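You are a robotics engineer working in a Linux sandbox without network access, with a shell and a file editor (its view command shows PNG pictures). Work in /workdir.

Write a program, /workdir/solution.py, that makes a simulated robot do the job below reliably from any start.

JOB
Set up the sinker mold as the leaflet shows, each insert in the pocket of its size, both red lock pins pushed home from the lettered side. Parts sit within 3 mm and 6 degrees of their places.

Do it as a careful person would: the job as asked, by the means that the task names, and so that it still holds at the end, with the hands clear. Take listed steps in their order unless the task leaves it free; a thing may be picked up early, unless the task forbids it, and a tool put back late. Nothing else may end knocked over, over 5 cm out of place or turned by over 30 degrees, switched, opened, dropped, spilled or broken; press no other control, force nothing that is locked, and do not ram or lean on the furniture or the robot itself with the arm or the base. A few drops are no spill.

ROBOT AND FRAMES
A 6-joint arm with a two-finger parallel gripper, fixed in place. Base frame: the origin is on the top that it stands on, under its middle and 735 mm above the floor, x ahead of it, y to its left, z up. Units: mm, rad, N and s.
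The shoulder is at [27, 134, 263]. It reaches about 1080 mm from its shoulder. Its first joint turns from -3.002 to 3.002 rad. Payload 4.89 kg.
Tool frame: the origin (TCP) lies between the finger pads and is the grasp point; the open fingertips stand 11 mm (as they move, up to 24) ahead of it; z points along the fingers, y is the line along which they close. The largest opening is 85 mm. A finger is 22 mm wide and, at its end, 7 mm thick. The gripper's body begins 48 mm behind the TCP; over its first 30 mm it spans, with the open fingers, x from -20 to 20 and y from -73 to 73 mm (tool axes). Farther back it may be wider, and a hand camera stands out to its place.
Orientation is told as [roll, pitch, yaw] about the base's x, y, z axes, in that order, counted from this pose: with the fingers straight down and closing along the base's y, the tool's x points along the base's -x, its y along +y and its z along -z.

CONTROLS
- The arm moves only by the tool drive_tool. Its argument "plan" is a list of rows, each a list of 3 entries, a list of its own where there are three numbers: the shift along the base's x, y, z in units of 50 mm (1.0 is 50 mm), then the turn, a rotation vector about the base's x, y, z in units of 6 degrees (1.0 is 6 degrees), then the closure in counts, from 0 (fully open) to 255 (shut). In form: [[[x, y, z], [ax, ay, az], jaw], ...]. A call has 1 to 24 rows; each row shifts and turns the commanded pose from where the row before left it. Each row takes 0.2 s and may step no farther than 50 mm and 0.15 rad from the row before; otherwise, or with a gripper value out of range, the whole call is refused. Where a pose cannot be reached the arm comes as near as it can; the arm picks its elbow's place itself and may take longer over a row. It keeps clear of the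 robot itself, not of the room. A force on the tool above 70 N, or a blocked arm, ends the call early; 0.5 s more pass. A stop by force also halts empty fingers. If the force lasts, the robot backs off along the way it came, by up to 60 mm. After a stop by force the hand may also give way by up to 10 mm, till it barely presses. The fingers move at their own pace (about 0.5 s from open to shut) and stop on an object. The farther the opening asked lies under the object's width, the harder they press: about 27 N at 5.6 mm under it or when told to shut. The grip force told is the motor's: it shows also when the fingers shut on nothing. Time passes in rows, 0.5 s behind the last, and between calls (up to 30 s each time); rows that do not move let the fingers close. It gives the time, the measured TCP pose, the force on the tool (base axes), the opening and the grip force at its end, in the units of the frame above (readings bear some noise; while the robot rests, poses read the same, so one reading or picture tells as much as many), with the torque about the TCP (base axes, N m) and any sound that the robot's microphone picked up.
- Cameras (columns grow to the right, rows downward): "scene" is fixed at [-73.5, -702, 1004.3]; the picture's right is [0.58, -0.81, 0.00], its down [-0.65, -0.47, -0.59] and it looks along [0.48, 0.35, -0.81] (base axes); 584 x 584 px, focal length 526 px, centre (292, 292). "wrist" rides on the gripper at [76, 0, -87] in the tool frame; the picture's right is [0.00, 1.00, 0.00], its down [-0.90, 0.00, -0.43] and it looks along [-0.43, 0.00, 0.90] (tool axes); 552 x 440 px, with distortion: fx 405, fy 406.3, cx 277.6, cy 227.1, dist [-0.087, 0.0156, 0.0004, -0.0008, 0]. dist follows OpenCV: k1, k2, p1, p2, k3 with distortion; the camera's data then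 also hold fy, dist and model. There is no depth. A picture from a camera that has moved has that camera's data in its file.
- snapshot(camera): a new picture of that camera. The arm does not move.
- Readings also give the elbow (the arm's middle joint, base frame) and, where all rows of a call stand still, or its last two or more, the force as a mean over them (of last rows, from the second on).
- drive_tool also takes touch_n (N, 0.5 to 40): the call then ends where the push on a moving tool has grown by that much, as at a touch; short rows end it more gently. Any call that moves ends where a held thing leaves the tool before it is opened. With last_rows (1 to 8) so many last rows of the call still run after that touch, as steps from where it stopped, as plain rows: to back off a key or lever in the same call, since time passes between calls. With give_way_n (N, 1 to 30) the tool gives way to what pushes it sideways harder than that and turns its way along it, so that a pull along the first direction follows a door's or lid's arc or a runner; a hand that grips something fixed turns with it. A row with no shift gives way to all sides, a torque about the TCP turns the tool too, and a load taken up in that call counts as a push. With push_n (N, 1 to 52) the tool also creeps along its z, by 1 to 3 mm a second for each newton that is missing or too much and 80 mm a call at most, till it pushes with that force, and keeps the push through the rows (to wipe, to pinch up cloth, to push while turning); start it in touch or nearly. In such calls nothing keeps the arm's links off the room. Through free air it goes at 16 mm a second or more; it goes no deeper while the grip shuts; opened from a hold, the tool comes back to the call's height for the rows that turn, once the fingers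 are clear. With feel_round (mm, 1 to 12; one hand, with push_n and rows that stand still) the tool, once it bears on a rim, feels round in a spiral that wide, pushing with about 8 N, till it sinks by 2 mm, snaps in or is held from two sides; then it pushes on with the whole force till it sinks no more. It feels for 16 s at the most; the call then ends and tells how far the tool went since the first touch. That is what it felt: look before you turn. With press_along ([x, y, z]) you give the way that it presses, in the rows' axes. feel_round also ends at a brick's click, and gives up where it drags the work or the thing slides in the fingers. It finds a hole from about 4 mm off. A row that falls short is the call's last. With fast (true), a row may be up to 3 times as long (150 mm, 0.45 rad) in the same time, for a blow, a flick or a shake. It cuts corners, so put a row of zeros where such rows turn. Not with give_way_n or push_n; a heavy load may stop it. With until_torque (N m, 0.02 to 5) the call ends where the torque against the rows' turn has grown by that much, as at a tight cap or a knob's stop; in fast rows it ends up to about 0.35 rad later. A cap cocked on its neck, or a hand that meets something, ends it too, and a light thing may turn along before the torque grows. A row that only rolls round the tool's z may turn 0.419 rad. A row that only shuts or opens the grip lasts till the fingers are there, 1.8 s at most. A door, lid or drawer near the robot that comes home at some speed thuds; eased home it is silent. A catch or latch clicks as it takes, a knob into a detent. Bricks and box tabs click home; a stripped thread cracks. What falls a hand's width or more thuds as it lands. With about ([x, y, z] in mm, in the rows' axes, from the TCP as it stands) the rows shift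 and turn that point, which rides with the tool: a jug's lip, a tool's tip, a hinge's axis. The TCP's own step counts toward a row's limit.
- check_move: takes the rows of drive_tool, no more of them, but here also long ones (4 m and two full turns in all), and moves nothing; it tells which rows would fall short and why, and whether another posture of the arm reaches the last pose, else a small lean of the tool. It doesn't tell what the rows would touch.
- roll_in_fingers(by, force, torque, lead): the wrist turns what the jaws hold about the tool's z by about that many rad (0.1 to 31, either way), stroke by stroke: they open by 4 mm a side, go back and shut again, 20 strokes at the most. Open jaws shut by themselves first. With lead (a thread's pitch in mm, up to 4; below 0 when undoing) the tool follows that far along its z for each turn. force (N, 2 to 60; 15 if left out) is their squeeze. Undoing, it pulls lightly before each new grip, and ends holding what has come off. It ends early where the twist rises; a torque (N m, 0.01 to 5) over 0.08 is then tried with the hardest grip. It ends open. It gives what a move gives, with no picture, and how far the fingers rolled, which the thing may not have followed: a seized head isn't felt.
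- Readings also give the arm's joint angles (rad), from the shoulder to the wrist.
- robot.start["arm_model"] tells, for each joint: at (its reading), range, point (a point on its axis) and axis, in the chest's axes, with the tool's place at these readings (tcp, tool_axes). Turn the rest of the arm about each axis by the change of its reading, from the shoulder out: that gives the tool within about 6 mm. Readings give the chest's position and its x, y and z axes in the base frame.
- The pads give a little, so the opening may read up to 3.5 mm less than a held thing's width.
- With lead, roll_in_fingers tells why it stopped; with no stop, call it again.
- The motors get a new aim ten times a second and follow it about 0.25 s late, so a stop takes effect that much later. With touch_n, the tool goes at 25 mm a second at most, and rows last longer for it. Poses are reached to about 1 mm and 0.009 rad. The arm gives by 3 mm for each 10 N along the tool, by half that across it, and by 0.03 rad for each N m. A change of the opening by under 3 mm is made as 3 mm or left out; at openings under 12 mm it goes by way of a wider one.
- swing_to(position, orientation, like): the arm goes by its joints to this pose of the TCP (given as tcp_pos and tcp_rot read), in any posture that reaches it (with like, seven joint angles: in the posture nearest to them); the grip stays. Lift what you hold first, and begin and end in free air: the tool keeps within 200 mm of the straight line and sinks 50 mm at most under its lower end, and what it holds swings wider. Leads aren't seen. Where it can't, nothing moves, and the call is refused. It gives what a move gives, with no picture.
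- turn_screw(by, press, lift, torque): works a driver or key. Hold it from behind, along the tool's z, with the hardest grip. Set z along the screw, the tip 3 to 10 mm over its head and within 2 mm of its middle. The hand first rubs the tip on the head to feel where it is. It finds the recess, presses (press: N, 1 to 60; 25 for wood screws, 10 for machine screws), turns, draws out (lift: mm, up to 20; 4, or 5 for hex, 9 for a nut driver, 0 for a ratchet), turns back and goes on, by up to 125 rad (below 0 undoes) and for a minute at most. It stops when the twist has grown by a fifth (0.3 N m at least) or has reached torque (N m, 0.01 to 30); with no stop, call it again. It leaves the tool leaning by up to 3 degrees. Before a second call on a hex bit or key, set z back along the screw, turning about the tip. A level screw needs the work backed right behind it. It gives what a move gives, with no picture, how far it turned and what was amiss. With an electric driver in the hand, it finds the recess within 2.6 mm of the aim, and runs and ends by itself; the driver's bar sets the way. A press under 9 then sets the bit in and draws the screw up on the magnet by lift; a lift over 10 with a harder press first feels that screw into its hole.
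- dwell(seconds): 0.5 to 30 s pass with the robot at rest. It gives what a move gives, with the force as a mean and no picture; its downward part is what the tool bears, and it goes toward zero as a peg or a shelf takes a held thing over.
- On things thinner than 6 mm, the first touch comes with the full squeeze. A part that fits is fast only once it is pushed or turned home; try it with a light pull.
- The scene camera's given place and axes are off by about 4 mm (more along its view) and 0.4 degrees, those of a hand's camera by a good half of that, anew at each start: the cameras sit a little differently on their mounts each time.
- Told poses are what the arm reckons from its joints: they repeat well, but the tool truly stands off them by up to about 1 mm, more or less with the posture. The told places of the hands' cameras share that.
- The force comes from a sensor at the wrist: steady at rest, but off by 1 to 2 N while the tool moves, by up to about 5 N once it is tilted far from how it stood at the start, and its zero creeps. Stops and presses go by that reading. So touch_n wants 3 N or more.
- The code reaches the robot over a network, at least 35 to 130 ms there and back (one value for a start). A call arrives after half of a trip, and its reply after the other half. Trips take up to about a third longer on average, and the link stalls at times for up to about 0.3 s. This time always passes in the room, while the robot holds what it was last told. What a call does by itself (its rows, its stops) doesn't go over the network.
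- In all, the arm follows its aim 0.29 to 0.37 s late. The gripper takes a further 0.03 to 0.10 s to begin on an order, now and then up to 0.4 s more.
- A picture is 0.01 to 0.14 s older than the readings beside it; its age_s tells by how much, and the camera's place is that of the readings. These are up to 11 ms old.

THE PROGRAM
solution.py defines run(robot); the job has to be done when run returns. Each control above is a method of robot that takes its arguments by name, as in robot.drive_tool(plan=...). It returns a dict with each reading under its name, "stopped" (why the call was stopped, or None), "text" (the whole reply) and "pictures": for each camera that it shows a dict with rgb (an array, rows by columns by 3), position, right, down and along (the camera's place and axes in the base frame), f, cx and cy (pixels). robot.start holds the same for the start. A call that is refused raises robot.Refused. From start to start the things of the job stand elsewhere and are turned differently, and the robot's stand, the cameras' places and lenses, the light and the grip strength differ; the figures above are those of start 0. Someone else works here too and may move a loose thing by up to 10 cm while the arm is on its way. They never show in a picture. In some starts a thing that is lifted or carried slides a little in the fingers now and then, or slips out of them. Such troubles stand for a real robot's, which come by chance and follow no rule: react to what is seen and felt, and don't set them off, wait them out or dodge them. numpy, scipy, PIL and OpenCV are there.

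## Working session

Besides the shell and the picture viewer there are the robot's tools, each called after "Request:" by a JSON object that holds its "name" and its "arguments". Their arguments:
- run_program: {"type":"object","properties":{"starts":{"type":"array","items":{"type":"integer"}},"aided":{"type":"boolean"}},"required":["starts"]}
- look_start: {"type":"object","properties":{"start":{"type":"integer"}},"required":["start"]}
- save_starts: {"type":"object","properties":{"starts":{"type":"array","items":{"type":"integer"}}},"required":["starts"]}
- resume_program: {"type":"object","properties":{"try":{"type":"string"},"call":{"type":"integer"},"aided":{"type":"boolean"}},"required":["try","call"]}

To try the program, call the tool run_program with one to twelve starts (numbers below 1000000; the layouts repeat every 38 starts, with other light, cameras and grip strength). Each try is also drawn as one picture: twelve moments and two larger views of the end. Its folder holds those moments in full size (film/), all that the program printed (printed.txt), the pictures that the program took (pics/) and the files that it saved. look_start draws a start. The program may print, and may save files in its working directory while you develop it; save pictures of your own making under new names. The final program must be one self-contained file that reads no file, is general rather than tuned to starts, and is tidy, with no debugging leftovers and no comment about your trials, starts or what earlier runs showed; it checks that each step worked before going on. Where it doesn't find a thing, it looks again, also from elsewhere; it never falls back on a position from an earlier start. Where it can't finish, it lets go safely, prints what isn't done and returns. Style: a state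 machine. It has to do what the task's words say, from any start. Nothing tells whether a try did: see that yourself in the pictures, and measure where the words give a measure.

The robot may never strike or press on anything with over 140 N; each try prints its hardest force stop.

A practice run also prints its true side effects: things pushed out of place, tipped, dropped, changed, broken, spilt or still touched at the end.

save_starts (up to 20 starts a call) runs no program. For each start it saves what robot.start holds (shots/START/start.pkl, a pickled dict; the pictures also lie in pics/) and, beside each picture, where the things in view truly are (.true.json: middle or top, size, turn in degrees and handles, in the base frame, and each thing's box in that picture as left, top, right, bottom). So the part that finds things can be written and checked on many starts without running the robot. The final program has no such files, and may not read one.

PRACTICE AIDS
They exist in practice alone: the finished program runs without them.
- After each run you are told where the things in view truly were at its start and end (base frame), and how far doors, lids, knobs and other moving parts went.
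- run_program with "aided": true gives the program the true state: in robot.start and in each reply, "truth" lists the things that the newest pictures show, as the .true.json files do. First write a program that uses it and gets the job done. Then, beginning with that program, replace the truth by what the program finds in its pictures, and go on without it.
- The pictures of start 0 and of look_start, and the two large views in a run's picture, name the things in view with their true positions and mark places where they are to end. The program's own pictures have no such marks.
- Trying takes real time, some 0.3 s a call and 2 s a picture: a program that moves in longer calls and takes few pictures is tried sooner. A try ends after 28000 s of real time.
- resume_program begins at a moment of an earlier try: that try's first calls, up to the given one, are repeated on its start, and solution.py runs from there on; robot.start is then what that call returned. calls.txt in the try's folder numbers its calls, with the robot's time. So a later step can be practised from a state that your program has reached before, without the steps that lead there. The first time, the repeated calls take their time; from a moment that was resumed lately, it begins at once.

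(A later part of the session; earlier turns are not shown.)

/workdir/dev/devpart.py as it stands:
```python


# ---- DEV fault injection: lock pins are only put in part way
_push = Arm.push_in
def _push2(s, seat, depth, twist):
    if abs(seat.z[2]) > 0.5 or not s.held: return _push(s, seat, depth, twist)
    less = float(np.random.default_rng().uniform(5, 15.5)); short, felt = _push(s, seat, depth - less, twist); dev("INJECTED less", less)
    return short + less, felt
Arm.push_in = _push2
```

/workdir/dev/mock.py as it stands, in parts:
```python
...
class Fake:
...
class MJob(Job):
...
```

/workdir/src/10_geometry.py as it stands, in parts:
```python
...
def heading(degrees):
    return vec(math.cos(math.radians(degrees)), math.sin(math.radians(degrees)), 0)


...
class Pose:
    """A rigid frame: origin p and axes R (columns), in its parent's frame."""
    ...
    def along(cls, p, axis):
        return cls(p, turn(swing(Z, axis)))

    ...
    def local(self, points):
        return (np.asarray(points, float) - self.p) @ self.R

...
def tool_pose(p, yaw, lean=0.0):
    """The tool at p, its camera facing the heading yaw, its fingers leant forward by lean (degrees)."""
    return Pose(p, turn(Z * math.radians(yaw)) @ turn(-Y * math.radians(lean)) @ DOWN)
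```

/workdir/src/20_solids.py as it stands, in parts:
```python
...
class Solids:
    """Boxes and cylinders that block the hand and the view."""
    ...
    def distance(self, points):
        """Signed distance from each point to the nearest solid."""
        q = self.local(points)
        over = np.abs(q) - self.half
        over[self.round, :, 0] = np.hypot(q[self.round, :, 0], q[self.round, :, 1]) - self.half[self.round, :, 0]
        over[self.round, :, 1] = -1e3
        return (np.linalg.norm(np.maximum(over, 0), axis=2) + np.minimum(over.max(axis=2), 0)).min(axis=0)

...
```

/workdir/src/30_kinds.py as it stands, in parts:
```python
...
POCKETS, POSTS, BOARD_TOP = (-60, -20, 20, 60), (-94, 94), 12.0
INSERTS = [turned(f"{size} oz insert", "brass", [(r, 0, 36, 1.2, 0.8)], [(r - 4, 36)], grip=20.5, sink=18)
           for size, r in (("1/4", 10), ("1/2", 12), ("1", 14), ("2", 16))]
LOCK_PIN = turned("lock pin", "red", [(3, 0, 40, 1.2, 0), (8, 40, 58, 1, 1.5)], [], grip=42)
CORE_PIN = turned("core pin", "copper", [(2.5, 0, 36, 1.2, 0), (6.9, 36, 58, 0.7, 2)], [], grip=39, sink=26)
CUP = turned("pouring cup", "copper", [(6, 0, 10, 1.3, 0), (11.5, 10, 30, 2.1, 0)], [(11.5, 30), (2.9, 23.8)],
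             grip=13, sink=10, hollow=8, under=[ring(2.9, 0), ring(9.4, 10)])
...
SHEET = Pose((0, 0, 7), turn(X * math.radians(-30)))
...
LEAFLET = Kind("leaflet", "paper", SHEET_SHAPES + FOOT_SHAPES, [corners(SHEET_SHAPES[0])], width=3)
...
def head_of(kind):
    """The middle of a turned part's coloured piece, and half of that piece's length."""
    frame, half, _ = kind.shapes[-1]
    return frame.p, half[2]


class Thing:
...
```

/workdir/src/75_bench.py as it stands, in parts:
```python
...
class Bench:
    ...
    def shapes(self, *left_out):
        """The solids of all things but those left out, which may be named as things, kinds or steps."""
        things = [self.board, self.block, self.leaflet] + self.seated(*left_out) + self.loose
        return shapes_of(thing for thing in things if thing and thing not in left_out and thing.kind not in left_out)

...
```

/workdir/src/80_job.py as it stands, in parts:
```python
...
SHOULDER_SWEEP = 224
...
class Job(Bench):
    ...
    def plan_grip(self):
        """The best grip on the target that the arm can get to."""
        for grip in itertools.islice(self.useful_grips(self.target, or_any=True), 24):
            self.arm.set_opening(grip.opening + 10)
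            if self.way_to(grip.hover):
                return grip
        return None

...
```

```bash
cd /workdir; sed -n 1480,1800p solution.py
```

```text
        views = [view.tinted(self.gains) for view in views if view]
        self.block = find_flat(BLOCK, views, board @ BLOCK_ON_BOARD, (130, 130, 40))
        block = self.block.pose
        close = [self.look(tool_pose(block((x, 0, 123)), block.yaw + a)) for x, a in ((-25, 0), (0, -90), (25, 180))]
        if not self.calibrate(close):
            return self.survey
        under_block = self.block.pose @ BLOCK_ON_BOARD.inverse()
        boards = [fit(Thing(BOARD, pose), views, (20, 20, 0.1, 0.1, 0.1, 3), self.block.shapes, reaches=reaches)
                  for pose, reaches in ((board, (24, 16, 8, 4, 2)), (under_block, (4, 2)))]
        self.board = max(boards, key=lambda thing: support(thing, views)[0])
        for kinds in [[PLATE], *ALIKE.values()]:
            self.take_stock(views, kinds)
        return self.next_step

    # ---- fetching a part

    def next_step(self):
        self.visits.clear()
        self.stations, self.last_seen, self.offsets = None, self.block.pose.p, []
        return self.choose_part if self.todo else self.check_mold

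    def choose_part(self):
        seat = self.block.pose(self.step.seat.p)
        parts = [thing for thing in self.loose if thing.kind is self.step.kind]
        if not parts:
            return self.search_part
        best = max(parts, key=lambda part: min(part.score, SURE) - np.linalg.norm(part.middle - seat) / 5000)
        self.last_seen = best.middle
        return self.aim_at(best)

    def search_part(self):
        """Looks for the step's part, first where it was last and then farther and farther off."""
        kinds, board = ALIKE.get(self.step.kind.colour, [PLATE]), self.board.pose
        if self.stations is None:
            grid = board(vec(*itertools.product(range(-450, 451, 180), (-230, -30, 150), [0])))
            points = [self.last_seen * (1, 1, 0)] + sorted(grid, key=lambda p: np.linalg.norm(p - self.last_seen))
            self.stations = iter([(point, board.yaw + yaw, least)
                                  for yaw, least in ((90, 0.55), (0, 0.35)) for point in points])
        for point, yaw, least in self.stations:
            view = self.look_at(point, 200, yaw, back=20)
            if view:
                self.take_stock([view], kinds, least, aslant=True)
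            if any(thing.kind is self.step.kind for thing in self.loose):
                return self.choose_part
        raise GiveUp(f"no {self.step.kind.name} is to be found that can be gripped")

    def aim_at(self, part):
        self.target, self.close_views = part, []
        stowed = any(np.linalg.norm(part.middle - held.middle) < 4 for held in self.stowed([part.kind], HOLDERS))
        return self.approach if stowed or part.kind is PLATE or part.tilt < 5 and part.score > SURE else self.inspect

    def inspect(self):
        """Looks at a part that lies, leans or is in doubt from its head's end and from the side."""
        before = self.target
        facing = math.degrees(math.atan2(-before.pose.z[1], -before.pose.z[0]))
        views = [self.look_at(before.middle, 105, facing + a, back) for a, back in ((90, 0), (0, 40))]
        self.close_views = [view for view in views[::-1] if view]
        if self.close_views:
            self.target = self.recognise(before, self.close_views)
        return self.approach if self.target and self.target.kind is before.kind else self.choose_part

    def useful_grips(self, part, or_any):
        """Grips that seat the part, then those that stand it up for a better grip, then (or_any) all that move it."""
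        planner, kind, board = self.planner(part), part.kind, self.board.pose

        def usable(grips, least=1.0):
            tried = [(sum(map(grip.is_like, self.missed)), grip) for grip in grips]
            options = [(grip.cost + 25 * misses, grip) for misses, grip in tried if misses < 2]
            yield from cheapest_first(options, lambda grip: planner.grip_cost(grip, least))

        usual = plate_grips(part) if kind is PLATE else turned_grips(part, board.yaw)
        seat, stand, move = itertools.tee(usable(usual), 3)
        if kind is self.step.kind:
            yield from (grip for grip in seat if planner.seating(grip.load, self.block.pose, self.step))
        if kind not in PINS:
            yield from (grip for grip in stand if any(planner.rests(grip.load, board, lying=False)))
        if kind is not PLATE and or_any:
            brushing = usable(itertools.chain(turned_grips(part, board.yaw), skew_grips(part)), least=-2.0)
            grips = itertools.chain(move, usable(skew_grips(part)), brushing)
            yield from (grip for grip in grips if any(planner.rests(grip.load, board, lying=True)))

    def plan_grip(self):
        """The best grip on the target that the arm can get to."""
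        for grip in itertools.islice(self.useful_grips(self.target, or_any=True), 24):
            self.arm.set_opening(grip.opening + 10)
            if self.way_to(grip.hover):
                return grip
        return None

    def approach(self):
        """Hovers over the grip and looks again, until the part is where it was thought to be."""
        grip, before = self.plan_grip(), self.target
        if not grip:
            return self.make_room
        self.target = self.recognise(before, [self.look(grip.hover)] + self.close_views)
        if not self.target or self.target.kind is not before.kind or angle(self.target.pose.z, before.pose.z) > 12:
            return self.choose_part
        return self.approach if np.linalg.norm(self.target.middle - before.middle) > 8 else self.take

    def make_room(self):
        """No grip has room: moves the part's nearest neighbour away, or else looks for the part afresh."""
        near = Solids(self.target.shapes)
        gaps = {thing: near.distance(thing.pose(thing.kind.probes)).min() for thing in self.loose
                if thing is not self.target and thing.kind is not PLATE}
        if min(gaps.values(), default=99) < 40 and self.visits["make_room"] % 3:
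            return self.aim_at(min(gaps, key=gaps.get))
        self.loose.remove(self.target)
        self.mistaken.append(self.target)
        return self.choose_part

    def take(self):
        grip, arm, part = self.plan_grip(), self.arm, self.target
        if not grip:
            return self.make_room
        arm.set_opening(grip.opening)
        self.go(grip.above(max(arm.aim.p[2] - grip.tool.p[2], 30)))
        if arm.reach_in(grip.tool) and arm.close_on(part.kind.width, grip.span):
            self.loose.remove(part)
            self.load, self.stations = Load.gripped(part, arm.tool), None
            self.offsets = self.offsets or list(AIM_OFFSETS)
            self.load.pose += Y * self.pads_middle
            self.load.askew = not -2.6 < arm.gap - self.load.width < 1.5
            if grip.way is not Z:
                arm.through([(grip.hover, 15)])
            return self.align if part.kind is self.step.kind else self.set_down
        self.missed.append(grip)
        arm.open(grip.opening)
        arm.through([(grip.hover, 15)])
        view = self.look_at(part.middle, 170, self.board.pose.yaw + 90)
        for kinds in ALIKE.values() if view else ():
            self.take_stock([view], kinds)
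        return self.choose_part

    def resting_place(self):
        """Where to set the load down: upright if it can be, else lying so that the next grip gets it further.

        A part that has been set down several times to no avail is laid somewhere else.
        """
        load, planner = self.load, self.planner()
        upright = planner.rests(load, self.board.pose, lying=False) if load.kind not in PINS and not load.askew else ()
        lying = list(itertools.islice(planner.rests(load, self.board.pose, lying=True), 30))
        passed_over = 7 * max(self.visits["set_down"] - 2, 0) % max(len(lying), 1)
        lying = lying[passed_over:] + lying[:passed_over]
        helpful = (tool for tool in lying if self.todo and load.kind is self.step.kind
                   and any(self.useful_grips(Thing(load.kind, tool @ load.pose), or_any=False)))
        tools = itertools.chain(itertools.islice(upright, 8), helpful, lying)
        return next((tool for tool in tools if self.way_to(tool + Z * 16)), None)

    def set_down(self):
        """Rests the part on the board, to take it again in a better way."""
        kind, arm, tool = self.load.kind, self.arm, self.resting_place()
        if not tool:
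            raise GiveUp(f"there is no room to set the {kind.name} down")
        self.go(tool + Z * 16)
        arm.follow([tool + Z * height for height in np.r_[13, 10, 7, np.arange(5, -5, -1.2)]], touch_n=3.5)
        self.loose.append(Thing(kind, tool @ self.load.pose))
        self.let_go(16)
        return self.give_up if self.trouble else self.choose_part

    # ---- seating it

    def align(self):
        """Holds the part just off its seat, and measures it and the mold in one picture."""
        home = self.planner().seating(self.load, self.block.pose, self.step)
        if not home or not self.offsets:
            return self.set_down
        view = self.look(home + self.block.pose.R @ self.step.stand_off)
        if not self.measure_load(view):
            return self.set_down
        return self.enter if self.track_mold(self.step.base, [view]) else self.find_mold

    def find_mold(self):
        """Looks from higher up for a mold that is not where it was."""
        top, attempt = self.mold_top(), self.visits["find_mold"]
        around = self.block.pose @ top.pose
        view = self.look_at(around.p, 230, around.yaw + 50 + 40 * attempt, back=30)
        if not view:
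            return self.find_mold
        seen = find_flat(top.kind, [view], around, (130, 130, 40), shapes_of(self.loose) + self.load_shapes(view))
        if seen.score < 0.45:
            return self.find_mold
        self.block = Thing(BLOCK, seen.pose @ top.pose.inverse())
        return self.align if self.load else self.check_seat if self.todo else self.check_mold

    def enter(self):
        """Eases the part in; where it meets the rim, draws it back to aim anew.

        A lock pin that binds well inside its post is let go, to be pushed home loose.
        """
        step, arm, block = self.step, self.arm, self.block.pose
        home, seat = self.planner().seating(self.load, block, step), block @ step.seat
        if not home:
            return self.set_down
        start = home + seat(self.offsets[0] + Z * (step.depth + 3.5)) - seat.p
        arm.through([(start + Z * max(arm.aim.p[2] - start.p[2], 6), 20)])
        if not arm.line(start, 2.5, touch_n=3.5):
            arm.through([(arm.aim + Z * 1.3, 5)])
            if arm.aim.p[2] > start.p[2] + 4:
                self.rise(20)
                return self.set_down
        short, felt = arm.push_in(seat, step.depth + 3.5, step.twist)
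        if short < (14 if step.kind is LOCK_PIN else 3):
            self.releases[step] = block.inverse() @ (arm.tool - seat.z * short), self.load
            return self.release
        hint = self.offsets.pop(0) + seat.R.T @ unit(felt) * min(2 * np.linalg.norm(felt), 1.5)
        self.offsets.sort(key=lambda offset: np.linalg.norm(offset) + 0.5 * np.linalg.norm(offset - hint))
        arm.through([(arm.aim + seat.z * (step.depth + 9 - short), 6)])
        return self.align

    def release(self):
        self.let_go(8)
        return self.check_seat

    def check_seat(self):
        """Looks, if need be from a second side, whether the part sits where it should."""
        step, views = self.step, [self.look()]
        self.last_seen = self.block.pose(step.seat.p)
        mold_in_place = step.kind is not LOCK_PIN or self.track_mold(step.base, views)
        out = self.standing_out(step, views) if mold_in_place else None
        if out is None or out > 1.5:
            views = [self.look_at(self.last_seen, 130, self.block.pose.yaw + a, back=50) for a in (90, 20)]
            views = [view for view in views if view]
            if not (views and self.track_mold(step.base, views)):
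                return self.find_mold
            out = self.standing_out(step, views)
        if out is None:
            return self.search_part
        if out > SEATED:
            return self.push_home(out) if step.kind is LOCK_PIN else self.press_home(out)
        self.done.append(self.todo.pop(0))
        return self.next_step

    def push_home(self, out):
        """Pushes a lock pin on with the edge of the shut fingers, which leaves it free to find its way."""
        arm, planner, seat = self.arm, self.planner(), self.block.pose @ self.step.seat
        behind = seat(Z * (LOCK_PIN.length + out + 17)) + Z * (finger_tip(0) - 9)
        tools = [tool_pose(behind, self.block.pose.yaw + a) for a in (90, -90)]
        tool = min(tools, key=lambda pose: planner.descent_cost(pose, 0) is None)
        arm.set_opening(0)
        self.go(tool + Z * 45)
        if arm.reach_in(tool):
            arm.push_in(seat, out + 6, self.step.twist)
            arm.through([(arm.aim + seat.z * 5, 5)])
        self.rise(45)
        return self.check_seat

    def press_home(self, out):
        """Takes hold of a part that stands out of its seat, and pushes it on."""
        step, arm, seat = self.step, self.arm, self.block.pose @ self.step.seat
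        if step not in self.releases:
            return self.search_part
        tool, load = self.releases[step]
        tool = self.block.pose @ tool + seat.z * out
        arm.set_opening(load.width + 10)
        self.go(tool + Z * 45)
        if arm.reach_in(tool) and arm.close_on(load.width, load.width):
            arm.push_in(seat, max(out, 4), step.twist)
        arm.open(load.width + 8)
        self.rise(45)
        return self.check_seat

    def check_mold(self):
        """A last look at all the parts that show; one that has left its place is taken up again."""
        block, self.final_checks = self.block.pose, self.final_checks + 1
        if self.final_checks > 4:
            raise GiveUp("the last look at the mold leaves doubt")
        views = [self.look_at(block((x, 0, 50)), 130, block.yaw + 90, back=40) for x in (50, -50)]
        views = [view for view in views if view]
        if not (views and self.track_mold(self.mold_top(), views)):
            return self.find_mold
        for step in self.done:
            out = 0 if step.kind in INSERTS else self.standing_out(step, views)
            if out is None or out > SEATED:
                self.done.remove(step)
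                self.todo.append(step)
                return self.check_seat
        return self.measure_leaflet

    # ---- troubles and the end

    def after_drop(self):
        print(f"The {self.load.kind.name if self.load else LEAFLET.name} slipped out of the fingers.")
        self.last_seen, self.load, self.stations = self.arm.tool(Z * 20), None, None
        self.rise(30)
        if self.trouble:
            return self.give_up
        return self.check_seat if self.visits["enter"] else self.search_part

    def back_off(self):
        """Draws back after a move that failed, and takes the work up again."""
        self.arm.retreat()
        if self.trouble:
            return self.give_up
        if self.load:
            return self.align if self.load.kind is self.step.kind else self.set_down
        if not self.todo or not self.loose and not self.done:
            return self.measure_leaflet if self.leaflet else self.find_board
        return self.check_seat if self.step in self.releases else self.choose_part

    def give_up(self):
        if self.load:
            return self.set_down
        return self.measure_leaflet if self.leaflet_home else self.park

    def park(self):
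        """Ends with an open, empty hand; what it still holds is first lowered till it touches."""
        if self.load:
            self.arm.line(self.arm.aim - Z * self.arm.aim.p[2], 5, touch_n=4)
            self.let_go(16)
        self.arm.open(85)
        return None


def run(robot):
    Job(robot).run()
```

```bash
cd /workdir; cat dev/mock.py; cat dev/build.py; cat dev/devdrop.py
```

```text
"""Dry run: kinematic robot, perception by truth.  usage: mock.py seed dropchance layouts..."""
import sys,pickle; sys.path.insert(0,'dev')
from lib import *
import lib
NAME={'quarter ounce insert':INSERTS[0],'half ounce insert':INSERTS[1],'one ounce insert':INSERTS[2],'two ounce insert':INSERTS[3],'pouring cup':CUP}
TRUE=os.environ.get('RANDOM_HEAD') is None
def world(s,rng):
    T={}
    for c in('scene','wrist'):
        for t in json.load(open(f'shots/{s}/pics/000_{c}.true.json'))['things']: T[t['name']]=t
    pl=T['sprue plate']; B=Pose.level([*pl['centre'][:2],0],pl['yaw'])@Pose((10,-85,0))
    W=dict(board=Thing(BOARD,B),block=Thing(BLOCK,B@BLOCK_ON_BOARD)); lf=T.get('mold leaflet')
    W['leaflet']=Thing(LEAFLET,Pose.level([*lf['centre'][:2],0],lf['yaw'])@Pose((0,-96.5,0)) if lf else B@Pose((0,188,0)))
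    parts=[Thing(PLATE,B@Pose((-10,85,22)))]+[Thing(k,B@p) for k in PINS for p in HOLDERS[k]]
    for n,k in NAME.items():
        t=T.get(n,dict(centre=[183,-139,12],tilt=90,yaw=0))
        ax=Z if t['tilt']<20 else -Z if t['tilt']>140 else heading(t['yaw']+rng.choice([90,-90]) if TRUE else rng.uniform(0,360))
        if n not in T: ax=Y
        parts.append(Thing(k,Pose.along(vec(*t['centre'])-ax*k.length/2,ax)))
    W['parts']=parts; return W
class Fake:
    class Refused(Exception): pass
    def __init__(r,s,rng,drop):
        r.start=pickle.load(open(f'shots/{s}/start.pkl','rb')); r.W=world(s,rng); r.rng=rng; r.drop=drop
        r.tool=Pose(r.start['tcp_pos'],Rotation.from_euler('xyz',r.start['tcp_rot']).as_matrix()@DOWN); r.gap=85; r.held=None; r.clock=0; r.calls=0; r.drops=0; r.minlee=99
    def drive_tool(r,plan,**k):
        stopped=None; r.calls+=1; assert 1<=len(plan)<=24
        for sh,ro,jaw in plan:
            assert np.linalg.norm(sh)<=1.0001 and np.linalg.norm(ro)*math.radians(6)<=0.1501,(sh,ro)
            r.tool=r.tool.nudged(np.r_[vec(*sh)*50,vec(*ro)*math.radians(6)]); want=85.2-jaw/3; r.clock+=.2
            if r.held:
                r.held[0].pose=r.tool@r.held[1].pose
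                if want>r.held[1].width: r.settle(r.held[0]); r.held=None
                elif r.rng.random()<r.drop and r.held[0].kind not in (LEAFLET,PLATE) and r.tool.p[2]>110:
                    r.fall(r.held[0]); r.held=None; stopped='left'; r.gap=0; r.drops+=1; break
            elif want<1 and r.gap>2:
                P=r.W['parts']+[r.W['leaflet']]; c=r.tool(Z*12)
                c=r.tool(np.array([(x,0,z) for x in range(-10,11,2) for z in range(0,19,2)]))
                t=min(P,key=lambda t:Solids(t.shapes).distance(c).min())
                if Solids(t.shapes).distance(c).min()<1:
                    r.held=(t,Load.gripped(t,r.tool)) if t.kind is not LEAFLET else (t,type('L',(),dict(pose=r.tool.inverse()@t.pose,width=3)))
            r.gap=r.held[1].width-.5 if r.held else want
            j=r.job.arm.joints; a,b=j.solve(r.tool); h=hand_balls(round(r.gap,1)); r.minlee=min(r.minlee,j.leeway(a,np.vstack([np.c_[r.tool(h[:,:3]),h[:,3]],b])))
        r.clock+=.6; pass
        return dict(tcp_pos=r.tool.p,tcp_rot=Rotation.from_matrix(r.tool.R@DOWN).as_euler('xyz'),finger_gap=r.gap,ft_force=[0,0,0],stopped=stopped,text='')
    def settle(r,t):
        if t.kind is LEAFLET: return
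        B=r.W['block'].pose
        for st in leaflet_steps():
            if st.kind is t.kind and np.linalg.norm((B@st.seat)(t.kind.middle)-t.middle)<8: t.pose=B@st.seat; return
        t.pose=t.pose+Z*((22 if t.kind is PLATE else 12)-t.pose(t.kind.points)[:,2].min())
    def fall(r,t):
        others=Solids(shapes_of([r.W['block'],r.W['leaflet']]+[p for p in r.W['parts'] if p is not t])+r.W['board'].shapes[1:])
        for i in range(500):
            c=np.r_[t.middle[:2]+r.rng.normal(0,50,2),0]; z=Solids(r.W['board'].shapes[:1]).height(c); ax=heading(r.rng.uniform(0,360))
            pose=Pose.along(c+Z*(z+t.kind.width/2)-ax*head_of(t.kind)[0][2],ax); P=pose(t.kind.points)
            if others.distance(P).min()>0 and Solids(r.W['board'].shapes[:1]).distance(P).min()>-.5: t.pose=pose; return
class MJob(Job):
    def look(s,goal=None):
        if goal: s.go(goal)
        return type("V",(),dict(camera=Pose(R=DOWN),tinted=lambda s,g:s))()
    def find_board(s):
        W=s.robot.W; s.board=W['board']; s.leaflet=Thing(LEAFLET,W['leaflet'].pose); return s.measure_leaflet
    def free_parts(s):
        B=s.block.pose
        return [t for t in s.robot.W['parts'] if not any(st.kind is t.kind and np.linalg.norm((B@st.seat)(t.kind.middle)-t.middle)<1 for st in leaflet_steps())]
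    def take_stock(s,views,kinds,least=0,aslant=0): s.loose=[t for t in s.loose if t.kind not in kinds]+[Thing(t.kind,t.pose) for t in s.free_parts() if t.kind in kinds]
    def recognise(s,t,views): return t
    def measure_load(s,v): return True
    def calibrate(s,v): return True
    def track_mold(s,b,v): return True
    def standing_out(s,st,v): return 0 if any(st.kind is t.kind and np.linalg.norm((s.block.pose@st.seat)(t.kind.middle)-t.middle)<1 for t in s.robot.W['parts']) else None
def one(s,seed,drop,verbose):
    r=Fake(s,np.random.default_rng(seed*100+s),drop); W=r.W; log=[]
    G=lib.__dict__
    G['dev']=(lambda *a: (log.append(a), verbose and print(f'{r.clock:.0f}',*a)))
    G['balance']=lambda *a:1; G['scan']=lambda v,p,a,sp:(W['leaflet'].pose,3); G['fit']=lambda t,*a,**k:t; G['support']=lambda *a:(1,100); G['find_flat']=lambda *a:W['block']
    j=MJob(r); r.job=j; t0=time.process_time(); j.run()
    if j.todo and j.target: print('   stuck on',j.target.kind.name,'board',W['board'].pose.p,W['board'].pose.yaw,'local',W['board'].pose.local(j.target.middle),W['board'].pose.R.T@j.target.pose.z)
    n=lambda w:sum(a[:2]==('--',w) for a in log)
    print(f"  layout {s}: clock {r.clock:.0f} cpu {time.process_time()-t0:.0f} set_down {n('set_down')} make_room {n('make_room')} back_off {n('back_off')} slide {n('slide_leaflet')} drops {r.drops} leeway {r.minlee:.0f}",flush=True)
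if __name__=='__main__':
    L=[int(a) for a in sys.argv[3:] if a!='v']
    for s in L or range(38): one(s,int(sys.argv[1]),float(sys.argv[2]),'v' in sys.argv)
import glob,sys,re
s=''.join(open(f).read() for f in sorted(glob.glob('/workdir/src/*.py')))
if sys.argv[1:]==['final']: s=''.join(l for l in s.splitlines(True) if not l.rstrip().endswith('# DEV'))
else: s+=open('/workdir/dev/devhead.py').read().replace('> 900','> 1300')
if sys.argv[1:]==['drop']: s+=open('/workdir/dev/devdrop.py').read()
if sys.argv[1:]==['part']: s+=open('/workdir/dev/devpart.py').read()
compile(s,'solution.py','exec'); open('/workdir/solution.py','w').write(s); print(len(s.splitlines()),'lines')

# ---- DEV fault injection: lets go of some parts on their way
_init = Job.__init__
def _init2(s, robot):
    _D["job"] = s; _D["rng"] = np.random.default_rng(int(np.asarray(robot.start["pictures"]["scene"]["rgb"]).sum()))
    _D["pending"] = {LOCK_PIN: _D["rng"].integers(0, 2), CORE_PIN: _D["rng"].integers(0, 4), CUP: 0}
    _init(s, robot)
Job.__init__ = _init2
_drive = _Spy.drive_tool
def _drive2(s, **k):
    job, plan = _D["job"], k["plan"]; kind = job.load and job.load.kind
    if kind in _D["pending"] and len(k) == 1 and len(plan) >= 10 and plan[0][2] == 255 and int(job.step.name[-1] if job.step.name[-1].isdigit() else 1) - 1 == _D["pending"][kind]:
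        del _D["pending"][kind]
        n = int(_D["rng"].integers(4, 7)) if _D["rng"].random() < 0.5 else int(_D["rng"].integers(4, len(plan) - 2))
        _drive(s, plan=plan[:n] + [[a, b, 150] for a, b, _ in plan[n:n + 2]])
        r = _drive(s, plan=[[[0, 0, 0], [0, 0, 0], 255]]); dev("INJECTED", kind.name, n, len(plan), r["tcp_pos"])
        return dict(r, stopped="the held thing left the tool")
    return _drive(s, **k)
_Spy.drive_tool = _drive2
```

```bash
cd /workdir; cat dev/lib.py; cat dev/ed.py; cat dev/sum.sh; cat dev/t62.py | head -60; ls runs | tail -15
```

```text
import glob, json, os, sys, time
_src=''.join(open(f).read() for f in sorted(glob.glob('/workdir/src/*.py')))
_src+=open('/workdir/dev/devhead.py').read()
exec(compile(_src,'solution','exec'),globals())
np.set_printoptions(precision=2,suppress=True,linewidth=170)
CAM=Pose((76,0,-87),np.array([[0,1,0],[-.9026,0,-.4304],[-.4304,0,.9026]]).T)
def loadpic(p):
    j=json.load(open(p[:-4]+'.json')); j['rgb']=cv2.imread(p)[:,:,::-1].copy(); return j
def mkview(p,error,gap=85):
    j=loadpic(p); tool=Pose(j['position'],np.c_[j['right'],j['down'],j['along']])@CAM.inverse()
    v=View(j,error,1.0,CAM.inverse() if 'wrist' in p else None,gap); v.path=p
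    return v
def draw(v,things,others=(),sc=2,crop=None,gamma=0.75,hand=False):
    im=cv2.imread(v.path); im=(255*(im/255.)**gamma).astype(np.uint8); im=cv2.resize(im,None,fx=sc,fy=sc,interpolation=cv2.INTER_CUBIC)
    for t in things:
        P,_,_=v.outline(t,list(others)+[s for o in things if o is not t for s in o.shapes])
        for u in v.project(P): cv2.circle(im,tuple(np.round((u+.5)*sc-.5).astype(int)),1,(255,0,255) ,-1)
    if hand:
        for s in v.hand:
            h=cv2.convexHull(v.project(corners(s)).astype(np.float32)); cv2.polylines(im,[np.round(h*sc).astype(np.int32)],True,(0,255,255),1)
    if crop is not None:
        if isinstance(crop,int):
            c=v.project(things[0].middle[None])[0]; crop=(c[0]-crop,c[1]-crop,c[0]+crop,c[1]+crop)
        x0,y0,x1,y1=[max(0,int(a*sc)) for a in crop]; im=im[y0:y1,x0:x1]
    return im
def sheet(ims,n,out='view/a.png'):
    H=max(i.shape[0] for i in ims); W=max(i.shape[1] for i in ims)
    ims=[cv2.copyMakeBorder(i,0,H-i.shape[0],0,W-i.shape[1],0) for i in ims]
    while len(ims)%n: ims.append(np.zeros_like(ims[0]))
    cv2.imwrite(out,np.vstack([np.hstack(ims[i:i+n]) for i in range(0,len(ims),n)]))
def run010(s):
    L=json.load(open(f'runs/010_start{s}/log.json')); P=sorted(glob.glob(f'runs/010_start{s}/pics/*_wrist.png'))[1:]
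    err=np.zeros(7); T={}
    for l,p in zip(L,P):
        l['view']=mkview(p,err)
        for t in l['truth']: T.setdefault(t['name'],[]).append(t)
    return L,T,err
def marks(v,t,others=(),sc=4,half=50):
    c=v.project(t.middle[None])[0]; M=np.array([[sc,0,(half-c[0])*sc],[0,sc,(half-c[1])*sc]])
    im=cv2.imread(v.path); im=(255*(im/255.)**.8).astype(np.uint8); im=cv2.warpAffine(im,M,(2*half*sc,2*half*sc),flags=cv2.INTER_CUBIC)
    P,n,_=v.outline(t,others)
    if len(P):
        uv=v.project(P); o,cl=v.edges(uv,n,2)
        for u,oo,k in zip(uv,o,cl): cv2.circle(im,tuple(np.round(M@[*u,1]).astype(int)),1,(0,255,0) if k>.7 and abs(oo)<.7 else (0,0,255) if k<.4 else (255,0,255) if abs(oo)>=.7 else (0,255,255),-1)
    return im
def picof(run,n):
    calls=[int(l.split()[0]) for l in open(f'runs/{run}/calls.txt') if 'snapshot' in l]
    return [p for p in sorted(glob.glob(f'runs/{run}/pics/*.png')) if '/000_' not in p][calls.index(n)]
def sub(f,a,b,n=1):
    f='/workdir/src/'+f if '/' not in f else f
    s=open(f).read(); assert s.count(a)>=1,(f,a); assert n==0 or s.count(a)==n,(f,a,s.count(a)); open(f,'w').write(s.replace(a,b))
def cut(f,start,end,new):
    """replace from start up to (not including) end"""
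    f='/workdir/src/'+f
    s=open(f).read(); i=s.index(start); j=s.index(end,i) if end else len(s); open(f,'w').write(s[:i]+new+s[j:])
#!/bin/bash
# usage: sum.sh runprefix : the unusual events of each try
for d in runs/$1_*; do echo "== $d $(tail -1 $d/log.txt) setdowns $(grep -c 'set down' $d/log.txt)"; grep -E "missed|DROP|BLOCK|early|press_home|find_mold|search_part|make_room|SOUND|give_up|STOP" $d/log.txt | grep -v "held thing left" | cut -c1-${W:-110} | head -${N:-12}; awk '/ entered /{for(i=1;i<=NF;i++) if ($i ~ /^\[/) {if ($(i-1)+0>=3) print; break}}' $d/log.txt | cut -c1-110 | head; done
import sys; sys.path.insert(0,'dev')
from mock import *
import lib
lib.__dict__['dev']=lambda *a:None
for s in range(38):
    r=Fake(s,np.random.default_rng(s),0); j=MJob(r); r.job=j; W=r.W
    j.board,j.block,j.leaflet=W['board'],W['block'],None
    j.done=j.todo[:5]; j.loose=[p for p in W['parts'] if p.kind is CORE_PIN]
    row=[]
    for step in j.todo[5:7]:
        for out in (3,20):
            seat=j.block.pose@step.seat; pl=j.planner()
            behind=seat(Z*(LOCK_PIN.length+out+17))+Z*(finger_tip(0)-9)
            row.append(''.join('Y' if pl.descent_cost(tool_pose(behind,j.block.pose.yaw+a),0) is not None else '.' for a in (90,-90)))
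    print(s,j.block.pose.p[:2].round(),round(j.block.pose.yaw),*row,end=' | ' if s%2==0 else '\n')
039_start1039
039_start1040
039_start1041
039_start1042
040_start1043
040_start1044
040_start1045
040_start1046
040_start1047
040_start1048
040_start1049
040_start1050
040_start1051
040_start1052
040_start1054
```

```bash
cd /workdir; cat > dev/t65.py <<'EOF'
"""share of lying poses near the mold without any grip"""
import sys; sys.path.insert(0,'dev')
from mock import *
import lib
lib.__dict__['dev']=lambda *a:None
kindname=sys.argv[1]; N=int(sys.argv[2]); rng=np.random.default_rng(int(sys.argv[3]))
kind={'core':CORE_PIN,'lock':LOCK_PIN,'cup':CUP,'i0':INSERTS[0],'i3':INSERTS[3]}[kindname]
nd={'core':8,'lock':6,'cup':11,'i0':0,'i3':3}[kindname]
bad=[]; t0=time.time()
for n in range(N):
    s=int(rng.integers(38))
    r=Fake(s,np.random.default_rng(s),0); j=MJob(r); r.job=j; W=r.W
    j.board,j.block,j.leaflet=W['board'],W['block'],W['leaflet']
    pose=j.leaflet.pose; shifts=np.outer(np.arange(0,250),pose.x); corner=(pose@SHEET)((-210,0,297))
    radius=np.linalg.norm((corner+shifts-j.arm.joints.origin)[:,:2],axis=1)
    if radius[0]<SHOULDER_SWEEP: j.leaflet=Thing(LEAFLET,pose+shifts[np.argmax(radius>SHOULDER_SWEEP+12)])
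    j.done,j.todo=j.todo[:nd],j.todo[nd:]
    j.loose=[p for p in W['parts'] if p.kind is CORE_PIN][:{'core':2,'cup':0}.get(kindname,4)]
    j.arm.aim=tool_pose(j.board.pose((60,-40,200)),j.board.pose.yaw-45)
    others=Solids(j.shapes())
    while True:
        c=j.board.pose((rng.uniform(-160,160),rng.uniform(-110,40),BOARD_TOP)); ax=heading(rng.uniform(0,360))
        t=Thing(kind,Pose.along(c+Z*(kind.width/2+.1)-ax*head_of(kind)[0][2],ax)); P=t.pose(np.vstack([kind.points,np.outer(np.linspace(0,kind.length,15),Z)]))
        gap=Solids(j.block.shapes).distance(P).min()
        if others.distance(P).min()>0 and 0<gap<float(os.environ.get('GAP',25)): break
    j.loose.append(t); j.target=t
    g=j.plan_grip()
    if not g:
        l=j.block.pose; bad.append((s,t)); print('none: layout',s,'head',l.local(t.head).round(0),'axis',(l.R.T@t.pose.z).round(2),'gap',round(gap,1),flush=True)
print(kindname,len(bad),'of',N,'time',time.time()-t0)
EOF
(OMP_NUM_THREADS=1 timeout 550 python dev/t65.py core 150 1 > dev/a.txt 2>&1 &) ; OMP_NUM_THREADS=1 timeout 550 python dev/t65.py cup 80 1 > dev/b.txt 2>&1; sleep 20; cat dev/a.txt dev/b.txt
```

```text
none: layout 22 head [-118.    1.    7.] axis [ 0.22 -0.98  0.  ] gap 0.8
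none: layout 6 head [132.   2.   7.] axis [-0.33  0.94  0.  ] gap 14.6
none: layout 22 head [-22. -40.   7.] axis [ 1.    0.09 -0.  ] gap 2.3
core 3 of 150 time 65.72389936447144
cup 0 of 80 time 65.49303483963013
```

```bash
cd /workdir; python dev/build.py final; cp solution.py dev/old/final_f.py; cp -r src dev/old/src041; md5sum solution.py; grep -n -i -E "dev\b|debug|truth|open\(\"|import (os|sys|json|pickle)|TODO:" solution.py; awk 'length>120' solution.py; python -m pyflakes solution.py 2>&1 | head
```

```text
1794 lines
3a00b33da3c2baed5f8eb8d36321f8ed  solution.py
1413:        if self.todo:
1449:        if self.trouble or not self.todo:
python3.13: No module named pyflakes
```

Request:
{"name": "run_program", "arguments": {"starts": [1055,1056,1057,1058,1059,1060,1061,1062,1063,1064,1065,1066]}}

```text
start 1055: the program ran to its end; ended at 556 s after 276 calls; force stops 0; side effects: none; picture: runs/041_start1055/film.png
truly, at the start (base frame, mm): quarter ounce insert middle [530.0, -432.0, 10.0], turned 2.0 degrees; half ounce insert middle [337.0, -182.0, 30.0], turned -94.0 degrees; one ounce insert middle [304.0, -384.0, 30.0], turned 177.0 degrees; two ounce insert middle [440.0, -366.0, 30.0], turned 26.0 degrees; sprue plate middle [485.0, -177.0, 28.0], turned 0.0 degrees; lock pin middle [295.0, -185.0, 27.0], turned 0.0 degrees; lock pin middle [695.0, -185.0, 27.0], turned 0.0 degrees; core pin middle [675.0, -336.0, 45.0], turned 0.0 degrees; core pin middle [729.0, -337.0, 45.0], turned 0.0 degrees; core pin middle [675.0, -276.0, 45.0], turned 0.0 degrees; core pin middle [730.0, -276.0, 45.0], turned 0.0 degrees; pouring cup middle [180.0, -306.0, 11.0], turned 94.0 degrees; mold leaflet middle [477.0, 4.0, 133.0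], turned 2.0 degrees
truly, at the end (base frame, mm): sprue plate middle [495.0, -297.0, 66.0], turned 0.0 degrees; lock pin middle [401.0, -308.0, 75.0], turned 0.0 degrees; lock pin middle [589.0, -308.0, 75.0], turned 2.0 degrees; core pin middle [475.0, -297.0, 65.0], turned -15.0 degrees; core pin middle [556.0, -296.0, 65.0], turned 164.0 degrees; core pin middle [435.0, -296.0, 65.0], turned 75.0 degrees; core pin middle [515.0, -297.0, 65.0], turned -15.0 degrees; pouring cup middle [495.0, -297.0, 77.0], turned 48.0 degrees; mold leaflet middle [482.0, 0.0, 133.0], turned 4.0 degrees
The mold is set up.

start 1056: the program ran to its end; ended at 516 s after 254 calls; force stops 0; side effects: none; picture: runs/041_start1056/film.png
truly, at the start (base frame, mm): quarter ounce insert middle [403.0, -433.0, 30.0], turned 175.0 degrees; half ounce insert middle [152.0, -276.0, 18.0], turned 33.0 degrees; one ounce insert middle [331.0, -471.0, 18.0], turned 48.0 degrees; two ounce insert middle [345.0, -415.0, 30.0], turned 144.0 degrees; sprue plate middle [435.0, -227.0, 28.0], turned 0.0 degrees; lock pin middle [245.0, -235.0, 27.0], turned 0.0 degrees; lock pin middle [645.0, -235.0, 27.0], turned 0.0 degrees; core pin middle [625.0, -386.0, 45.0], turned 0.0 degrees; core pin middle [679.0, -387.0, 45.0], turned 0.0 degrees; core pin middle [625.0, -326.0, 45.0], turned 0.0 degrees; core pin middle [680.0, -326.0, 45.0], turned 0.0 degrees; pouring cup middle [282.0, -220.0, 27.0], turned -147.0 degrees; mold leaflet middle [470.0, -38.0, 133.0], turned 3.0 degrees
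truly, at the end (base frame, mm): sprue plate middle [445.0, -346.0, 66.0], turned 0.0 degrees; lock pin middle [351.0, -358.0, 75.0], turned 0.0 degrees; lock pin middle [539.0, -358.0, 75.0], turned 0.0 degrees; core pin middle [425.0, -347.0, 65.0], turned -16.0 degrees; core pin middle [506.0, -346.0, 65.0], turned 165.0 degrees; core pin middle [385.0, -346.0, 65.0], turned 76.0 degrees; core pin middle [466.0, -346.0, 65.0], turned -15.0 degrees; pouring cup middle [445.0, -346.0, 77.0], turned -133.0 degrees; mold leaflet middle [471.0, -38.0, 133.0], turned 3.0 degrees
The 2 oz insert slipped out of the fingers.
The mold is set up.

start 1057: the program ran to its end; ended at 440 s after 229 calls; force stops 0; side effects: none; picture: runs/041_start1057/film.png
truly, at the start (base frame, mm): quarter ounce insert middle [347.0, -225.0, 30.0], turned 160.0 degrees; half ounce insert middle [216.0, -333.0, 30.0], turned 110.0 degrees; one ounce insert middle [350.0, -443.0, 14.0], turned 180.0 degrees; two ounce insert middle [550.0, -398.0, 30.0], turned -21.0 degrees; sprue plate middle [485.0, -177.0, 28.0], turned 0.0 degrees; lock pin middle [295.0, -185.0, 27.0], turned 0.0 degrees; lock pin middle [695.0, -185.0, 27.0], turned 0.0 degrees; core pin middle [675.0, -336.0, 45.0], turned 0.0 degrees; core pin middle [729.0, -337.0, 45.0], turned 0.0 degrees; core pin middle [675.0, -276.0, 45.0], turned 0.0 degrees; core pin middle [730.0, -276.0, 45.0], turned 0.0 degrees; pouring cup middle [294.0, -428.0, 15.0], turned 38.0 degrees; mold block middle [495.0, -297.0, 50.0], turned 0.0 degrees; mold parts board middle [495.0, -262.0, 21.0], turned 0.0 degrees; mold leaflet middle [522.0, 11.0, 133.0], turned 5.0 degrees
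truly, at the end (base frame, mm): sprue plate middle [496.0, -297.0, 66.0], turned 0.0 degrees; lock pin middle [402.0, -308.0, 75.0], turned 1.0 degrees; lock pin middle [590.0, -309.0, 75.0], turned 0.0 degrees; core pin middle [476.0, -297.0, 65.0], turned -15.0 degrees; core pin middle [556.0, -298.0, 65.0], turned 148.0 degrees; core pin middle [436.0, -297.0, 65.0], turned 76.0 degrees; core pin middle [516.0, -297.0, 65.0], turned -16.0 degrees; pouring cup middle [496.0, -298.0, 77.0], turned 73.0 degrees; mold leaflet middle [522.0, 11.0, 133.0], turned 5.0 degrees
The mold is set up.

start 1058: the program ran to its end; ended at 513 s after 247 calls; force stops 0; side effects: none; picture: runs/041_start1058/film.png
truly, at the start (base frame, mm): quarter ounce insert middle [285.0, -406.0, 30.0], turned -126.0 degrees; half ounce insert middle [282.0, -484.0, 12.0], turned 180.0 degrees; one ounce insert middle [67.0, -412.0, 18.0], turned -34.0 degrees; two ounce insert middle [149.0, -390.0, 30.0], turned -60.0 degrees; sprue plate middle [385.0, -227.0, 28.0], turned 0.0 degrees; lock pin middle [195.0, -235.0, 27.0], turned 0.0 degrees; lock pin middle [595.0, -235.0, 27.0], turned 0.0 degrees; core pin middle [575.0, -386.0, 45.0], turned 0.0 degrees; core pin middle [629.0, -387.0, 45.0], turned 0.0 degrees; core pin middle [575.0, -326.0, 45.0], turned 0.0 degrees; core pin middle [630.0, -326.0, 45.0], turned 0.0 degrees; pouring cup middle [338.0, -152.0, 15.0], turned 154.0 degrees; mold leaflet middle [410.0, -20.0, 133.0], turned 1.0 degrees
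truly, at the end (base frame, mm): sprue plate middle [396.0, -347.0, 66.0], turned 0.0 degrees; lock pin middle [302.0, -358.0, 75.0], turned 1.0 degrees; lock pin middle [490.0, -358.0, 75.0], turned 0.0 degrees; core pin middle [376.0, -347.0, 65.0], turned -15.0 degrees; core pin middle [456.0, -347.0, 65.0], turned 165.0 degrees; core pin middle [336.0, -347.0, 65.0], turned 76.0 degrees; core pin middle [416.0, -347.0, 65.0], turned -28.0 degrees; pouring cup middle [397.0, -347.0, 77.0], turned 153.0 degrees; mold leaflet middle [415.0, -21.0, 133.0], turned 1.0 degrees
The sprue plate has shifted in the fingers.
The mold is set up.

start 1059: the program ran to its end; ended at 504 s after 244 calls; force stops 0; side effects: none; picture: runs/041_start1059/film.png
truly, at the start (base frame, mm): quarter ounce insert middle [368.0, -199.0, 30.0], turned -144.0 degrees; half ounce insert middle [336.0, -103.0, 30.0], turned 160.0 degrees; one ounce insert middle [397.0, -149.0, 30.0], turned 16.0 degrees; two ounce insert middle [277.0, -190.0, 18.0], turned 1.0 degrees; sprue plate middle [397.0, 147.0, 28.0], turned 45.0 degrees; lock pin middle [268.0, 7.0, 27.0], turned 45.0 degrees; lock pin middle [551.0, 290.0, 27.0], turned 45.0 degrees; core pin middle [644.0, 169.0, 45.0], turned 45.0 degrees; core pin middle [683.0, 206.0, 45.0], turned 45.0 degrees; core pin middle [602.0, 212.0, 45.0], turned 45.0 degrees; core pin middle [641.0, 251.0, 45.0], turned 45.0 degrees; pouring cup middle [298.0, -45.0, 27.0], turned 25.0 degrees; mold leaflet middle [291.0, 301.0, 133.0], turned 42.0 degrees; orange cloth middle [762.0, 447.0, 22.0], its own corners [[775.0, 354.0, 13.0], [783.0, 434.0, 1.0], [867.0, 459.0, 20.0], [653.0, 467.0, 1.0]], 25%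 lying open
truly, at the end (base frame, mm): sprue plate middle [489.0, 70.0, 66.0], turned 45.0 degrees; lock pin middle [431.0, -5.0, 75.0], turned 45.0 degrees; lock pin middle [563.0, 128.0, 75.0], turned 43.0 degrees; core pin middle [475.0, 56.0, 65.0], turned 30.0 degrees; core pin middle [531.0, 113.0, 65.0], turned -150.0 degrees; core pin middle [447.0, 27.0, 65.0], turned 105.0 degrees; core pin middle [503.0, 84.0, 65.0], turned 16.0 degrees; pouring cup middle [489.0, 71.0, 77.0], turned 71.0 degrees; mold leaflet middle [294.0, 300.0, 133.0], turned 43.0 degrees
The mold is set up.

start 1060: the program ran to its end; ended at 477 s after 232 calls; force stops 0; side effects: none; picture: runs/041_start1060/film.png
truly, at the start (base frame, mm): quarter ounce insert middle [192.0, -293.0, 30.0], turned -56.0 degrees; half ounce insert middle [390.0, -466.0, 18.0], turned -166.0 degrees; one ounce insert middle [172.0, -478.0, 18.0], turned -151.0 degrees; two ounce insert middle [233.0, -410.0, 30.0], turned 102.0 degrees; sprue plate middle [435.0, -227.0, 28.0], turned 0.0 degrees; lock pin middle [245.0, -235.0, 27.0], turned 0.0 degrees; lock pin middle [645.0, -235.0, 27.0], turned 0.0 degrees; core pin middle [625.0, -386.0, 45.0], turned 0.0 degrees; core pin middle [679.0, -387.0, 45.0], turned 0.0 degrees; core pin middle [625.0, -326.0, 45.0], turned 0.0 degrees; core pin middle [680.0, -326.0, 45.0], turned 0.0 degrees; pouring cup middle [168.0, -363.0, 27.0], turned -18.0 degrees; mold leaflet middle [449.0, -23.0, 133.0], turned 2.0 degrees; mold block middle [445.0, -347.0, 50.0], turned 0.0 degrees; mold parts board middle [445.0, -312.0, 21.0], turned 0.0 degrees
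truly, at the end (base frame, mm): two ounce insert middle [505.0, -348.0, 42.0], turned 134.0 degrees; sprue plate middle [445.0, -347.0, 66.0], turned 0.0 degrees; lock pin middle [351.0, -359.0, 75.0], turned 1.0 degrees; lock pin middle [539.0, -358.0, 75.0], turned -1.0 degrees; core pin middle [424.0, -347.0, 65.0], turned -15.0 degrees; core pin middle [505.0, -347.0, 65.0], turned 164.0 degrees; core pin middle [385.0, -347.0, 65.0], turned 76.0 degrees; core pin middle [465.0, -347.0, 65.0], turned -15.0 degrees; pouring cup middle [445.0, -347.0, 77.0], turned 31.0 degrees; mold leaflet middle [445.0, -22.0, 133.0], turned 2.0 degrees
The mold is set up.

start 1061: the program ran to its end; ended at 519 s after 263 calls; force stops 0; side effects: none; picture: runs/041_start1061/film.png
truly, at the start (base frame, mm): quarter ounce insert middle [431.0, -285.0, 30.0], turned 117.0 degrees; half ounce insert middle [411.0, -485.0, 12.0], turned 178.0 degrees; one ounce insert middle [334.0, -481.0, 18.0], turned 123.0 degrees; two ounce insert middle [570.0, -411.0, 30.0], turned -24.0 degrees; sprue plate middle [485.0, -227.0, 28.0], turned 0.0 degrees; lock pin middle [295.0, -235.0, 27.0], turned 0.0 degrees; lock pin middle [695.0, -235.0, 27.0], turned 0.0 degrees; core pin middle [675.0, -386.0, 45.0], turned 0.0 degrees; core pin middle [729.0, -387.0, 45.0], turned 0.0 degrees; core pin middle [675.0, -326.0, 45.0], turned 0.0 degrees; core pin middle [730.0, -326.0, 45.0], turned 0.0 degrees; pouring cup middle [247.0, -385.0, 27.0], turned -70.0 degrees; mold leaflet middle [483.0, -32.0, 133.0], turned 4.0 degrees; mold parts board middle [495.0, -312.0, 21.0], turned 0.0 degrees; mold block middle [495.0, -347.0, 50.0], turned 0.0 degrees
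truly, at the end (base frame, mm): sprue plate middle [496.0, -346.0, 66.0], turned 0.0 degrees; lock pin middle [402.0, -358.0, 75.0], turned 0.0 degrees; lock pin middle [590.0, -358.0, 75.0], turned 0.0 degrees; core pin middle [476.0, -346.0, 65.0], turned -15.0 degrees; core pin middle [556.0, -346.0, 65.0], turned 162.0 degrees; core pin middle [436.0, -347.0, 65.0], turned 77.0 degrees; core pin middle [516.0, -347.0, 65.0], turned -15.0 degrees; pouring cup middle [496.0, -346.0, 77.0], turned -39.0 degrees; mold leaflet middle [484.0, -32.0, 133.0], turned 4.0 degrees
The mold is set up.

start 1062: the program ran to its end; ended at 507 s after 254 calls; force stops 0; side effects: none; picture: runs/041_start1062/film.png
truly, at the start (base frame, mm): quarter ounce insert middle [380.0, -440.0, 30.0], turned -86.0 degrees; half ounce insert middle [415.0, -286.0, 30.0], turned -141.0 degrees; one ounce insert middle [320.0, -491.0, 14.0], turned 178.0 degrees; two ounce insert middle [252.0, -422.0, 30.0], turned 27.0 degrees; sprue plate middle [485.0, -227.0, 28.0], turned 0.0 degrees; lock pin middle [295.0, -235.0, 27.0], turned 0.0 degrees; lock pin middle [695.0, -235.0, 27.0], turned 0.0 degrees; core pin middle [675.0, -386.0, 45.0], turned 0.0 degrees; core pin middle [729.0, -387.0, 45.0], turned 0.0 degrees; core pin middle [675.0, -326.0, 45.0], turned 0.0 degrees; core pin middle [730.0, -326.0, 45.0], turned 0.0 degrees; pouring cup middle [218.0, -344.0, 27.0], turned 73.0 degrees; mold leaflet middle [482.0, -42.0, 133.0], turned 4.0 degrees
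truly, at the end (base frame, mm): sprue plate middle [495.0, -347.0, 66.0], turned 0.0 degrees; lock pin middle [402.0, -359.0, 75.0], turned 1.0 degrees; lock pin middle [590.0, -360.0, 75.0], turned 0.0 degrees; core pin middle [475.0, -347.0, 65.0], turned -15.0 degrees; core pin middle [556.0, -348.0, 65.0], turned 164.0 degrees; core pin middle [435.0, -348.0, 65.0], turned 75.0 degrees; core pin middle [515.0, -347.0, 65.0], turned -37.0 degrees; pouring cup middle [496.0, -348.0, 77.0], turned 117.0 degrees; mold leaflet middle [483.0, -41.0, 133.0], turned 4.0 degrees
The 1/4 oz insert slipped out of the fingers.
The mold is set up.

start 1063: the program ran to its end; ended at 471 s after 237 calls; force stops 0; side effects: none; picture: runs/041_start1063/film.png
truly, at the start (base frame, mm): quarter ounce insert middle [377.0, -280.0, 30.0], turned 89.0 degrees; half ounce insert middle [290.0, -469.0, 18.0], turned -5.0 degrees; one ounce insert middle [376.0, -418.0, 30.0], turned -4.0 degrees; two ounce insert middle [280.0, -417.0, 30.0], turned -178.0 degrees; sprue plate middle [435.0, -227.0, 28.0], turned 0.0 degrees; lock pin middle [245.0, -235.0, 27.0], turned 0.0 degrees; lock pin middle [645.0, -235.0, 27.0], turned 0.0 degrees; core pin middle [625.0, -386.0, 45.0], turned 0.0 degrees; core pin middle [679.0, -387.0, 45.0], turned 0.0 degrees; core pin middle [625.0, -326.0, 45.0], turned 0.0 degrees; core pin middle [680.0, -326.0, 45.0], turned 0.0 degrees; pouring cup middle [139.0, -338.0, 15.0], turned -59.0 degrees; mold leaflet middle [466.0, -27.0, 133.0], turned 1.0 degrees; mold block middle [445.0, -347.0, 50.0], turned 0.0 degrees; mold parts board middle [445.0, -312.0, 21.0], turned 0.0 degrees
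truly, at the end (base frame, mm): two ounce insert middle [504.0, -348.0, 42.0], turned 32.0 degrees; sprue plate middle [444.0, -347.0, 66.0], turned 0.0 degrees; lock pin middle [351.0, -359.0, 75.0], turned 0.0 degrees; lock pin middle [539.0, -359.0, 75.0], turned -1.0 degrees; core pin middle [424.0, -347.0, 65.0], turned -15.0 degrees; core pin middle [504.0, -348.0, 65.0], turned 165.0 degrees; core pin middle [384.0, -348.0, 65.0], turned 75.0 degrees; core pin middle [464.0, -348.0, 65.0], turned -15.0 degrees; pouring cup middle [444.0, -348.0, 77.0], turned -14.0 degrees; mold leaflet middle [465.0, -26.0, 133.0], turned 1.0 degrees
The mold is set up.

start 1064: the simulator could not run this start; take another

start 1065: the program ran to its end; ended at 582 s after 290 calls; force stops 0; side effects: none; picture: runs/041_start1065/film.png
truly, at the start (base frame, mm): quarter ounce insert middle [314.0, -327.0, 30.0], turned -87.0 degrees; half ounce insert middle [353.0, -469.0, 18.0], turned -47.0 degrees; one ounce insert middle [496.0, -433.0, 30.0], turned 142.0 degrees; two ounce insert middle [186.0, -436.0, 18.0], turned 66.0 degrees; sprue plate middle [485.0, -227.0, 28.0], turned 0.0 degrees; lock pin middle [295.0, -235.0, 27.0], turned 0.0 degrees; lock pin middle [695.0, -235.0, 27.0], turned 0.0 degrees; core pin middle [675.0, -386.0, 45.0], turned 0.0 degrees; core pin middle [729.0, -387.0, 45.0], turned 0.0 degrees; core pin middle [675.0, -326.0, 45.0], turned 0.0 degrees; core pin middle [730.0, -326.0, 45.0], turned 0.0 degrees; pouring cup middle [491.0, -173.0, 27.0], turned 57.0 degrees; mold block middle [495.0, -347.0, 50.0], turned 0.0 degrees; mold parts board middle [495.0, -312.0, 21.0], turned 0.0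 degrees; mold leaflet middle [489.0, -26.0, 133.0], turned 0.0 degrees
truly, at the end (base frame, mm): two ounce insert middle [556.0, -347.0, 42.0], turned -70.0 degrees; sprue plate middle [496.0, -347.0, 66.0], turned 0.0 degrees; lock pin middle [401.0, -359.0, 75.0], turned 0.0 degrees; lock pin middle [589.0, -358.0, 75.0], turned 0.0 degrees; core pin middle [475.0, -347.0, 65.0], turned -15.0 degrees; core pin middle [556.0, -346.0, 65.0], turned 165.0 degrees; core pin middle [436.0, -348.0, 65.0], turned 76.0 degrees; core pin middle [515.0, -347.0, 65.0], turned -14.0 degrees; pouring cup middle [496.0, -347.0, 77.0], turned -100.0 degrees; mold leaflet middle [490.0, -26.0, 133.0], turned 0.0 degrees
The 1 oz insert slipped out of the fingers.
The 1 oz insert slipped out of the fingers.
The pouring cup slipped out of the fingers.
The mold is set up.

start 1066: the simulator could not run this start; take another
```

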